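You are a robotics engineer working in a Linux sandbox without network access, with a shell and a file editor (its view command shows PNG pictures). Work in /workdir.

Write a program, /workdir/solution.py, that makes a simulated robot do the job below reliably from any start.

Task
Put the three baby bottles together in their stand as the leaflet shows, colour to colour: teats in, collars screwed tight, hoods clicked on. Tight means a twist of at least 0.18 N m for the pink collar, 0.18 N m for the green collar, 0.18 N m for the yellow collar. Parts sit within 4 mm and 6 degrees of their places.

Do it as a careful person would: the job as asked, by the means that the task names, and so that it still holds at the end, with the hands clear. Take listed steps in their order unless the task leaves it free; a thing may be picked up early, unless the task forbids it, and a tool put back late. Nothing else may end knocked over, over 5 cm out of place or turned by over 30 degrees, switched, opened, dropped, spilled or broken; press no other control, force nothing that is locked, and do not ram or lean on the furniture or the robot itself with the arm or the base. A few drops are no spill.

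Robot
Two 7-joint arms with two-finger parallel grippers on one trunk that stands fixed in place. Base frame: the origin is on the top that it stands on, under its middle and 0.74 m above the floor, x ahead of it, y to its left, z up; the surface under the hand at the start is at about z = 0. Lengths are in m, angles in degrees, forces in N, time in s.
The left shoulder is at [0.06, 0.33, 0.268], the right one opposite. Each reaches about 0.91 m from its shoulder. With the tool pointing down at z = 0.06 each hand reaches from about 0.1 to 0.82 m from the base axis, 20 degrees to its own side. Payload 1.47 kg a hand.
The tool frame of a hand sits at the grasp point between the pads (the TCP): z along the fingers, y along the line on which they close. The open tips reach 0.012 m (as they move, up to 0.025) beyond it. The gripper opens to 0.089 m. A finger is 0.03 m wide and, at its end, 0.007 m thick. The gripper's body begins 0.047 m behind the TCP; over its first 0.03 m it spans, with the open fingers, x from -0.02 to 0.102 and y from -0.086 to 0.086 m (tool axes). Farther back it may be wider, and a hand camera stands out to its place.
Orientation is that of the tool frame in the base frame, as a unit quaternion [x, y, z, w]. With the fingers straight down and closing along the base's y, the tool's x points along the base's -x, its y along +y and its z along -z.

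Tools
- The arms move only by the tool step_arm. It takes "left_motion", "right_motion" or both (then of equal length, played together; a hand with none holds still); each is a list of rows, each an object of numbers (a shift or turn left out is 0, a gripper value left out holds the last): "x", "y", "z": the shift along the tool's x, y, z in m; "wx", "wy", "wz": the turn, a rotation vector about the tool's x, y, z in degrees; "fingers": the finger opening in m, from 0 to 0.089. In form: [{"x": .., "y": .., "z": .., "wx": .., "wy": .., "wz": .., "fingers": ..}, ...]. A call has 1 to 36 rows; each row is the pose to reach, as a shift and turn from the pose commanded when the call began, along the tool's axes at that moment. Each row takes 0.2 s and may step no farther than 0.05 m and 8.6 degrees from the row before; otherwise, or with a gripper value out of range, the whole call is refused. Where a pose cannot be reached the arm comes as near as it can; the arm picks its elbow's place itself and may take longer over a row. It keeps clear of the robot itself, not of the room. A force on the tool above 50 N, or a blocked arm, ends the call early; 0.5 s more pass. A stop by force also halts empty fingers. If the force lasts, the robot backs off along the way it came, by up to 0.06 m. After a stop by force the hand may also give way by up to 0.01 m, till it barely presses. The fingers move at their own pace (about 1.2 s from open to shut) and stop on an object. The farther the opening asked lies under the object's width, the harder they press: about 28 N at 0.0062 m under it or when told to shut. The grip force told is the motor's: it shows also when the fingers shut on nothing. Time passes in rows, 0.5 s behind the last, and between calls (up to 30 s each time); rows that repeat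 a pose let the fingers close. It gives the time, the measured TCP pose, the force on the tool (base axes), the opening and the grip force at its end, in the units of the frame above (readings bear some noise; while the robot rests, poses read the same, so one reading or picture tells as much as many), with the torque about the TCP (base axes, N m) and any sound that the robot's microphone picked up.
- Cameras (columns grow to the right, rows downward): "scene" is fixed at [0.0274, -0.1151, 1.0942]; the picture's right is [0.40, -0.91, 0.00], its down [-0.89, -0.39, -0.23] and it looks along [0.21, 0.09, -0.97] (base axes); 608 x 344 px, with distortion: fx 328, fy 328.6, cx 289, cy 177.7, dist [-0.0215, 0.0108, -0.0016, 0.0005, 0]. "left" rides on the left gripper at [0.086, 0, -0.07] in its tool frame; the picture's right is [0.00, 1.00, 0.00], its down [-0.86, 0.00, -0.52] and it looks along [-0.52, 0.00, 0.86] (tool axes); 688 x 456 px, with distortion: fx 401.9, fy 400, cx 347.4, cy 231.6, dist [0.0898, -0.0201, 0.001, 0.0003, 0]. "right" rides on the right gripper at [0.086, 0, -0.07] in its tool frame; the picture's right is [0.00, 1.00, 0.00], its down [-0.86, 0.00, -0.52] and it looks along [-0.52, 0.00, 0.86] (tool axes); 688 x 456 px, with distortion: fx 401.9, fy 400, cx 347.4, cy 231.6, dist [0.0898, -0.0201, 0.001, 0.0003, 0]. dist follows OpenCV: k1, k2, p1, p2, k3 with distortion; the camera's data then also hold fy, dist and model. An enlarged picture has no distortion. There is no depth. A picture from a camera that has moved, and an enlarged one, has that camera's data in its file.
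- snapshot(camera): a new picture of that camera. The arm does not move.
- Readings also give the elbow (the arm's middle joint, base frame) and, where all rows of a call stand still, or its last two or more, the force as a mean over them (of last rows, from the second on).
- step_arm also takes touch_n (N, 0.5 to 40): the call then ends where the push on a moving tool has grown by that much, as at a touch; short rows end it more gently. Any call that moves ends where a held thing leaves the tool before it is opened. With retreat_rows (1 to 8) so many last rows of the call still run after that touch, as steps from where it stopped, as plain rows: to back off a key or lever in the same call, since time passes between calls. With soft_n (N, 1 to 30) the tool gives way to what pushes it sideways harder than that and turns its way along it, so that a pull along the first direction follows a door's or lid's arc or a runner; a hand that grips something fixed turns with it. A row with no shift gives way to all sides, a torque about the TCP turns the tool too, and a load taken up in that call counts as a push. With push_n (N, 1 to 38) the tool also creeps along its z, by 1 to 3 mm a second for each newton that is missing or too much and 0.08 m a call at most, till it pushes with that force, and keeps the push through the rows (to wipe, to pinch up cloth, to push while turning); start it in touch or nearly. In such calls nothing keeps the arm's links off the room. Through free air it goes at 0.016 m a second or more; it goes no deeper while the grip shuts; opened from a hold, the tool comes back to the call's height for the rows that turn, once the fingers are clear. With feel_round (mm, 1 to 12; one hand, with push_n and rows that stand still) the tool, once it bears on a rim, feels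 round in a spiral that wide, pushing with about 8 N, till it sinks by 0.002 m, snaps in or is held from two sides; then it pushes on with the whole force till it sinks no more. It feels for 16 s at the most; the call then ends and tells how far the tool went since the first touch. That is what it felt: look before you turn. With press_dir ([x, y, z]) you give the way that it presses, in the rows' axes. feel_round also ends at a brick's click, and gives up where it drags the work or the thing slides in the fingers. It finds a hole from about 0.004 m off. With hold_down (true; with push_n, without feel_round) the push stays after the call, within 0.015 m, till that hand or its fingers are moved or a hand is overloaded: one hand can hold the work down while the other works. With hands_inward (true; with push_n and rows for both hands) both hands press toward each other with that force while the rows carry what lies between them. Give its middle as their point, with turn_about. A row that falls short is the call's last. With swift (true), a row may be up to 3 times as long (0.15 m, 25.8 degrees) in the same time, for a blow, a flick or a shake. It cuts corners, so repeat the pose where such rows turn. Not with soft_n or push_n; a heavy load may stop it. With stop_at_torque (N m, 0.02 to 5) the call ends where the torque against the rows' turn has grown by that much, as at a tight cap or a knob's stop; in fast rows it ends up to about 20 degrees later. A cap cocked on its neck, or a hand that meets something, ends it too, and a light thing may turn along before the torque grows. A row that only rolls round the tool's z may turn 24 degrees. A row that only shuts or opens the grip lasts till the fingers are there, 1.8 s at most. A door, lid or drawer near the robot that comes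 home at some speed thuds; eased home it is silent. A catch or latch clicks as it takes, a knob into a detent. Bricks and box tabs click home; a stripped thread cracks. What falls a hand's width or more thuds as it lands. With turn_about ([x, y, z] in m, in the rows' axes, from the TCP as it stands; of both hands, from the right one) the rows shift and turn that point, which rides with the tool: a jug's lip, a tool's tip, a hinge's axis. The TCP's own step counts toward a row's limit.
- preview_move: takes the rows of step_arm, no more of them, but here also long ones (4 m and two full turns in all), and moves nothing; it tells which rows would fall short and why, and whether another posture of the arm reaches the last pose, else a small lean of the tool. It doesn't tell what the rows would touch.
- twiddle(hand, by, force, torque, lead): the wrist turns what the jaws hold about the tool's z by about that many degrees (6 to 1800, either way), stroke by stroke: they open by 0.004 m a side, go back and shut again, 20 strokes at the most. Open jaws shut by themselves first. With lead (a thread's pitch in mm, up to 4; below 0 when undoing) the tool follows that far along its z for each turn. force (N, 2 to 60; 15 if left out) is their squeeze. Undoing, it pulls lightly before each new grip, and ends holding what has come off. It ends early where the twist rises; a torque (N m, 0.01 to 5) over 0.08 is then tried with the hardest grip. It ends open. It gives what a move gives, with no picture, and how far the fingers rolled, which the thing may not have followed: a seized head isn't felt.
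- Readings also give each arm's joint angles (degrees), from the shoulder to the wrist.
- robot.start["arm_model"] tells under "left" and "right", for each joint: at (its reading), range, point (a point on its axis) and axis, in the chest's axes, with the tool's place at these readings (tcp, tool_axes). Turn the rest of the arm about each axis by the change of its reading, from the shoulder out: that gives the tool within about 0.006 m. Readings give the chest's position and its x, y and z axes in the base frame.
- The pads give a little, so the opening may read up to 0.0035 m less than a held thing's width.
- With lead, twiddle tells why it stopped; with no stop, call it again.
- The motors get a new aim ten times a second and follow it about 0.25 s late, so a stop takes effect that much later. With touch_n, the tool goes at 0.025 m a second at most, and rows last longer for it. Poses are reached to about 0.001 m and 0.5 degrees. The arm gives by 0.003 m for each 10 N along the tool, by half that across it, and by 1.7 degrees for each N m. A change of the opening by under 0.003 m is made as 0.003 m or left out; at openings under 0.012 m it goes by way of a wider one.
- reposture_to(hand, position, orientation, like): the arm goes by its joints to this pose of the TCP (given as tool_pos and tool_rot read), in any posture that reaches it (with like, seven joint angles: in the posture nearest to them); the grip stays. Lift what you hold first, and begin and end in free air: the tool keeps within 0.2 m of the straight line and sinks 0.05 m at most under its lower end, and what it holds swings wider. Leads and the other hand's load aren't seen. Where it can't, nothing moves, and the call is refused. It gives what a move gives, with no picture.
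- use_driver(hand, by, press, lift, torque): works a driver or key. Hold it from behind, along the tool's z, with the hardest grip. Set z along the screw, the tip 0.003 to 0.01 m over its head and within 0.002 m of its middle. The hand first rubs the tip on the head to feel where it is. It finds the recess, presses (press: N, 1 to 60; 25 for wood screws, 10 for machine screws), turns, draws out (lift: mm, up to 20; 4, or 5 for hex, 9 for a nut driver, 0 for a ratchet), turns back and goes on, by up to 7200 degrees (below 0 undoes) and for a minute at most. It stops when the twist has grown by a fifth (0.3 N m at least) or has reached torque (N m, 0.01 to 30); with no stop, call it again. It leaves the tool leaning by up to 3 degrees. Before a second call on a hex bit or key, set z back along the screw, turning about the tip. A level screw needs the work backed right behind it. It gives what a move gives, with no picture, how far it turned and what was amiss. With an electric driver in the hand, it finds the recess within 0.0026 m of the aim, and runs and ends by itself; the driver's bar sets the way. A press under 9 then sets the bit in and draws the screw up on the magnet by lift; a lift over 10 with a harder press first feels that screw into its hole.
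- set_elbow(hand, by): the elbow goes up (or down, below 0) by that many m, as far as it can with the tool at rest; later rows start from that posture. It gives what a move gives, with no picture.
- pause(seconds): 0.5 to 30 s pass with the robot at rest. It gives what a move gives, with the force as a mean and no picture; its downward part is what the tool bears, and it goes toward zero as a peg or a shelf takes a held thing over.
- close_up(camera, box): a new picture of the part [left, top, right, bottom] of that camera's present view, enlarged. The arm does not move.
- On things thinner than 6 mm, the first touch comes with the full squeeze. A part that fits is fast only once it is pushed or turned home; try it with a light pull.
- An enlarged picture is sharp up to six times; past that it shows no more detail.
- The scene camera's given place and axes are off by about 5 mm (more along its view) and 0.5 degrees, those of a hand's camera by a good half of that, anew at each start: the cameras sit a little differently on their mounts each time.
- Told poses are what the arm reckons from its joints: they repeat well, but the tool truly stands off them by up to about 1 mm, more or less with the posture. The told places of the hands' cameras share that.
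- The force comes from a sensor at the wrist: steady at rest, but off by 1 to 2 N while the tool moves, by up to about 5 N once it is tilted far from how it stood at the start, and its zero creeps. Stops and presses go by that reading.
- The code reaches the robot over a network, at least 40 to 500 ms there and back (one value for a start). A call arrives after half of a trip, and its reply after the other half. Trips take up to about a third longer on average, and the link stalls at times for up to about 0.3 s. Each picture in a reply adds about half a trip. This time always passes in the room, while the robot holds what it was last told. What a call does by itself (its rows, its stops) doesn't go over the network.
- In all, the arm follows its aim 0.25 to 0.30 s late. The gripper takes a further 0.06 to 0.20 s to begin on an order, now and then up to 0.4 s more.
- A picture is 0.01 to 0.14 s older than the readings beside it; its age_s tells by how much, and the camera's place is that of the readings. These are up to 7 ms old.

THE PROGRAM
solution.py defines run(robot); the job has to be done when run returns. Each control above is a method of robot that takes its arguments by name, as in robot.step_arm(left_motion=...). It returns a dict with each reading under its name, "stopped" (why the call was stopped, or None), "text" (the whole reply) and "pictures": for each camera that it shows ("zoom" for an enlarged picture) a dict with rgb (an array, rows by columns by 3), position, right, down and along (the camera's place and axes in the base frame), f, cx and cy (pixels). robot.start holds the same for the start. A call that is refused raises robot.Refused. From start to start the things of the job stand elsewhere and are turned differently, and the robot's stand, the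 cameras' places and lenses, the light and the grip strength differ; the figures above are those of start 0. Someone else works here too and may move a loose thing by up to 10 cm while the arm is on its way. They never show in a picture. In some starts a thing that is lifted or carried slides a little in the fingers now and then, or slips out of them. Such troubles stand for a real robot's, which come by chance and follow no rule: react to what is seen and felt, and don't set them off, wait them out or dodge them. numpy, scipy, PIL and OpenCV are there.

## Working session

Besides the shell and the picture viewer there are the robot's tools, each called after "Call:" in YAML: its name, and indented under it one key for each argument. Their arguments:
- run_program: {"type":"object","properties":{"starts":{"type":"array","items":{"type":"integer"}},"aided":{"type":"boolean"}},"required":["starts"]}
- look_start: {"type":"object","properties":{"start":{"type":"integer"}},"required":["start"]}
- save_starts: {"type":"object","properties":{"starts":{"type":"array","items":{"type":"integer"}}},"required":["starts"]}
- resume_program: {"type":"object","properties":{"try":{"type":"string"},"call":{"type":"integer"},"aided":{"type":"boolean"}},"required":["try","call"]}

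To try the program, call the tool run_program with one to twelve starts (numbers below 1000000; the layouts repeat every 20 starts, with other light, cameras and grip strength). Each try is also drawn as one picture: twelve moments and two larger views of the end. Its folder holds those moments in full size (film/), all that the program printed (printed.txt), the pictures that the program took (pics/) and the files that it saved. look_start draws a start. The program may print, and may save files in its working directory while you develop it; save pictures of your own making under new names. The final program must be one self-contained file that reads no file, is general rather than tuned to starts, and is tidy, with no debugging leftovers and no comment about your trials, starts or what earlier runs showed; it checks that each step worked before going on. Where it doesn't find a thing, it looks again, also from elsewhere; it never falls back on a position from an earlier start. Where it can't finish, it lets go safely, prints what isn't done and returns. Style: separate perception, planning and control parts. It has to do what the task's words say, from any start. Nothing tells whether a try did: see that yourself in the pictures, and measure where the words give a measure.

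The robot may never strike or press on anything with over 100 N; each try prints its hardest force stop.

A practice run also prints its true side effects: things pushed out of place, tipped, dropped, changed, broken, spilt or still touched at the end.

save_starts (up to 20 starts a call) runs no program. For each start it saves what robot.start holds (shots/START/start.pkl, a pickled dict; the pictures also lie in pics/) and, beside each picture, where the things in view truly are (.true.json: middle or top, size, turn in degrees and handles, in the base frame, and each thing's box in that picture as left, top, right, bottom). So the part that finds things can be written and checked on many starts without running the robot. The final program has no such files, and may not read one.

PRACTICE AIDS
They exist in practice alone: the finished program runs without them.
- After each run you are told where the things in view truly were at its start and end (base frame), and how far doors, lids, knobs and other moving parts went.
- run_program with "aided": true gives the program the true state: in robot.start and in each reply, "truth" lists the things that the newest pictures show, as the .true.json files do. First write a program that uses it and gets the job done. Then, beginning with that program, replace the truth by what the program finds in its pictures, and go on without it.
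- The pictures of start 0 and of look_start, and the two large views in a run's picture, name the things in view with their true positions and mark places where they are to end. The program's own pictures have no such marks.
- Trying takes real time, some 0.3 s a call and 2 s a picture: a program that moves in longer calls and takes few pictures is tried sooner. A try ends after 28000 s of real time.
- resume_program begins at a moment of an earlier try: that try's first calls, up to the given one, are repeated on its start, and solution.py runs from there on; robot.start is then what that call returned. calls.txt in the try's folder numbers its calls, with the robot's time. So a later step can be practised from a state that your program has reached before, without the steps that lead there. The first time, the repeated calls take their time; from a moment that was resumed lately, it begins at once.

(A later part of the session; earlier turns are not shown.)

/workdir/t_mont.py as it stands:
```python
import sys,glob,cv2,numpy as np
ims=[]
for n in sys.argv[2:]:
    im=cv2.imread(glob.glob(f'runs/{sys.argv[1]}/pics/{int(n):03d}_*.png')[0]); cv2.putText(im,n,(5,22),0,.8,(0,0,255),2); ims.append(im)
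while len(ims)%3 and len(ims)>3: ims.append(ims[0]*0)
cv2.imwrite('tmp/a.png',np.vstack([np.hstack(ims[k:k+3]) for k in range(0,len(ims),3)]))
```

View /workdir/tmp/a.png

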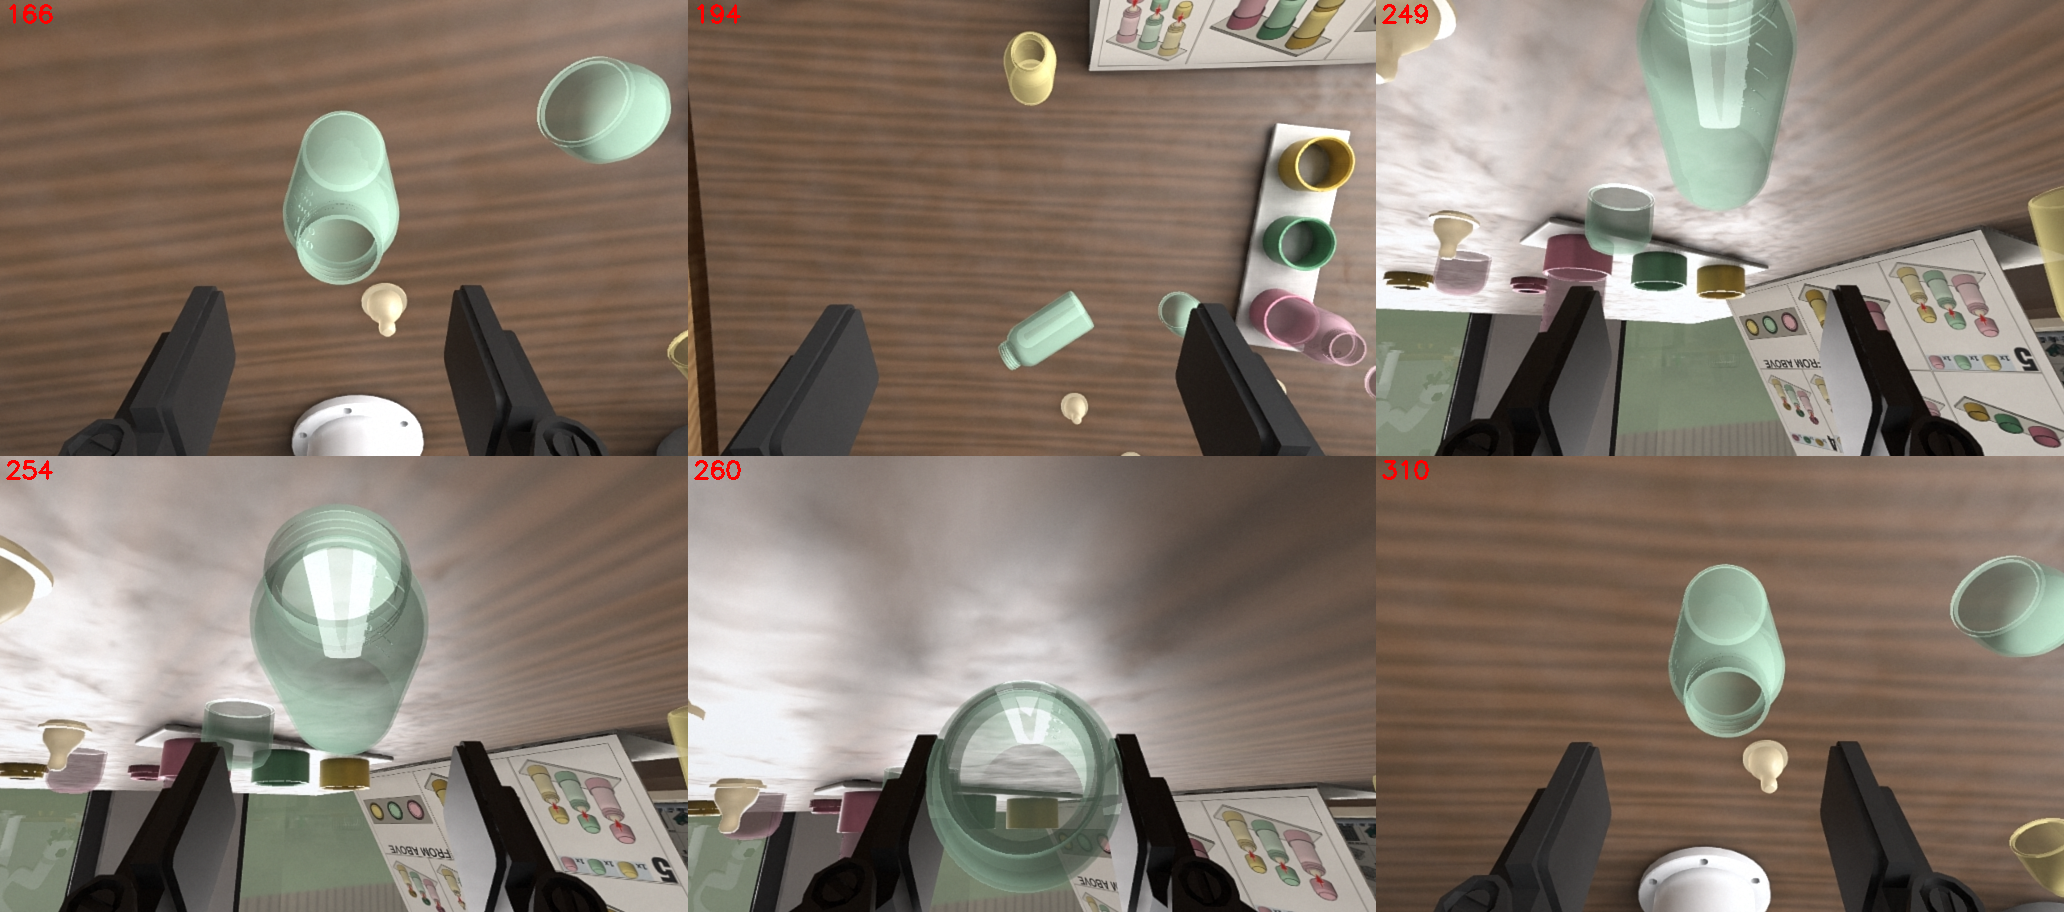

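```bash
cd /workdir && python3 t_mont.py 055_start3000 710 713 719 && cmp solution.py tmp/solution_055.py
```

```text
(no output)
```

View /workdir/tmp/a.png

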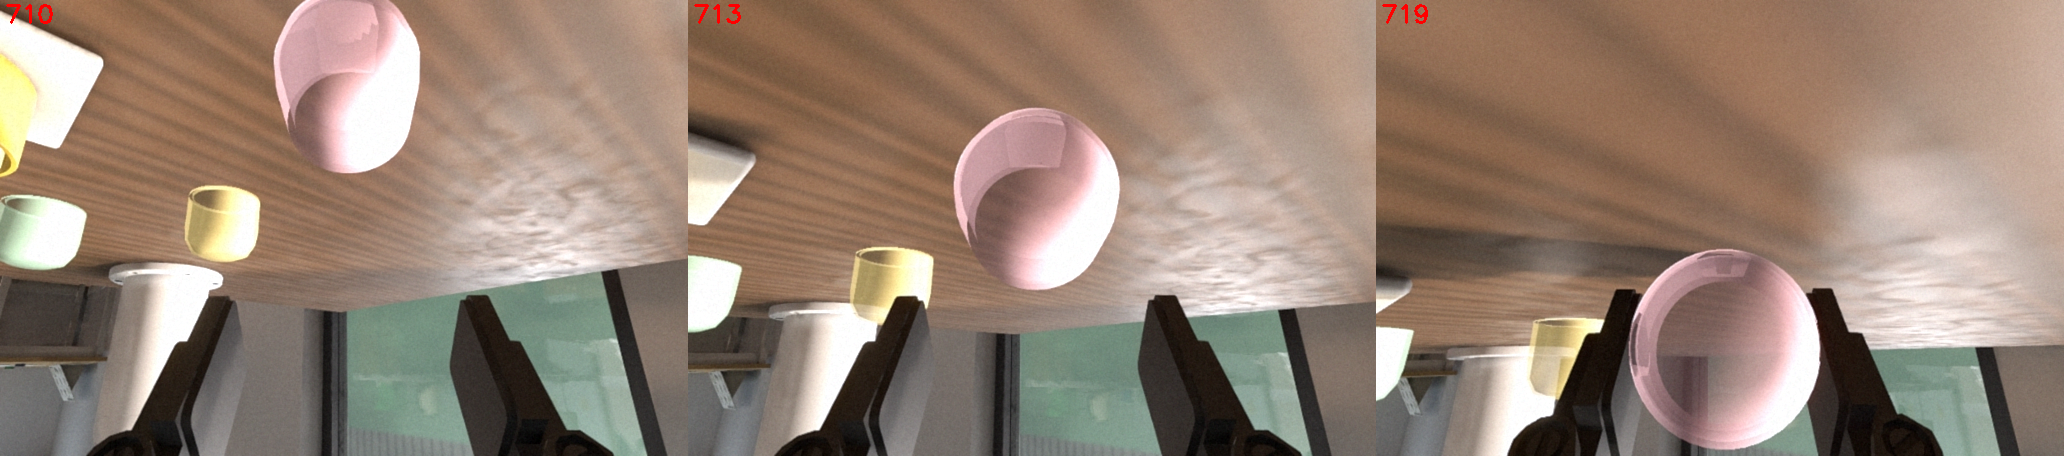

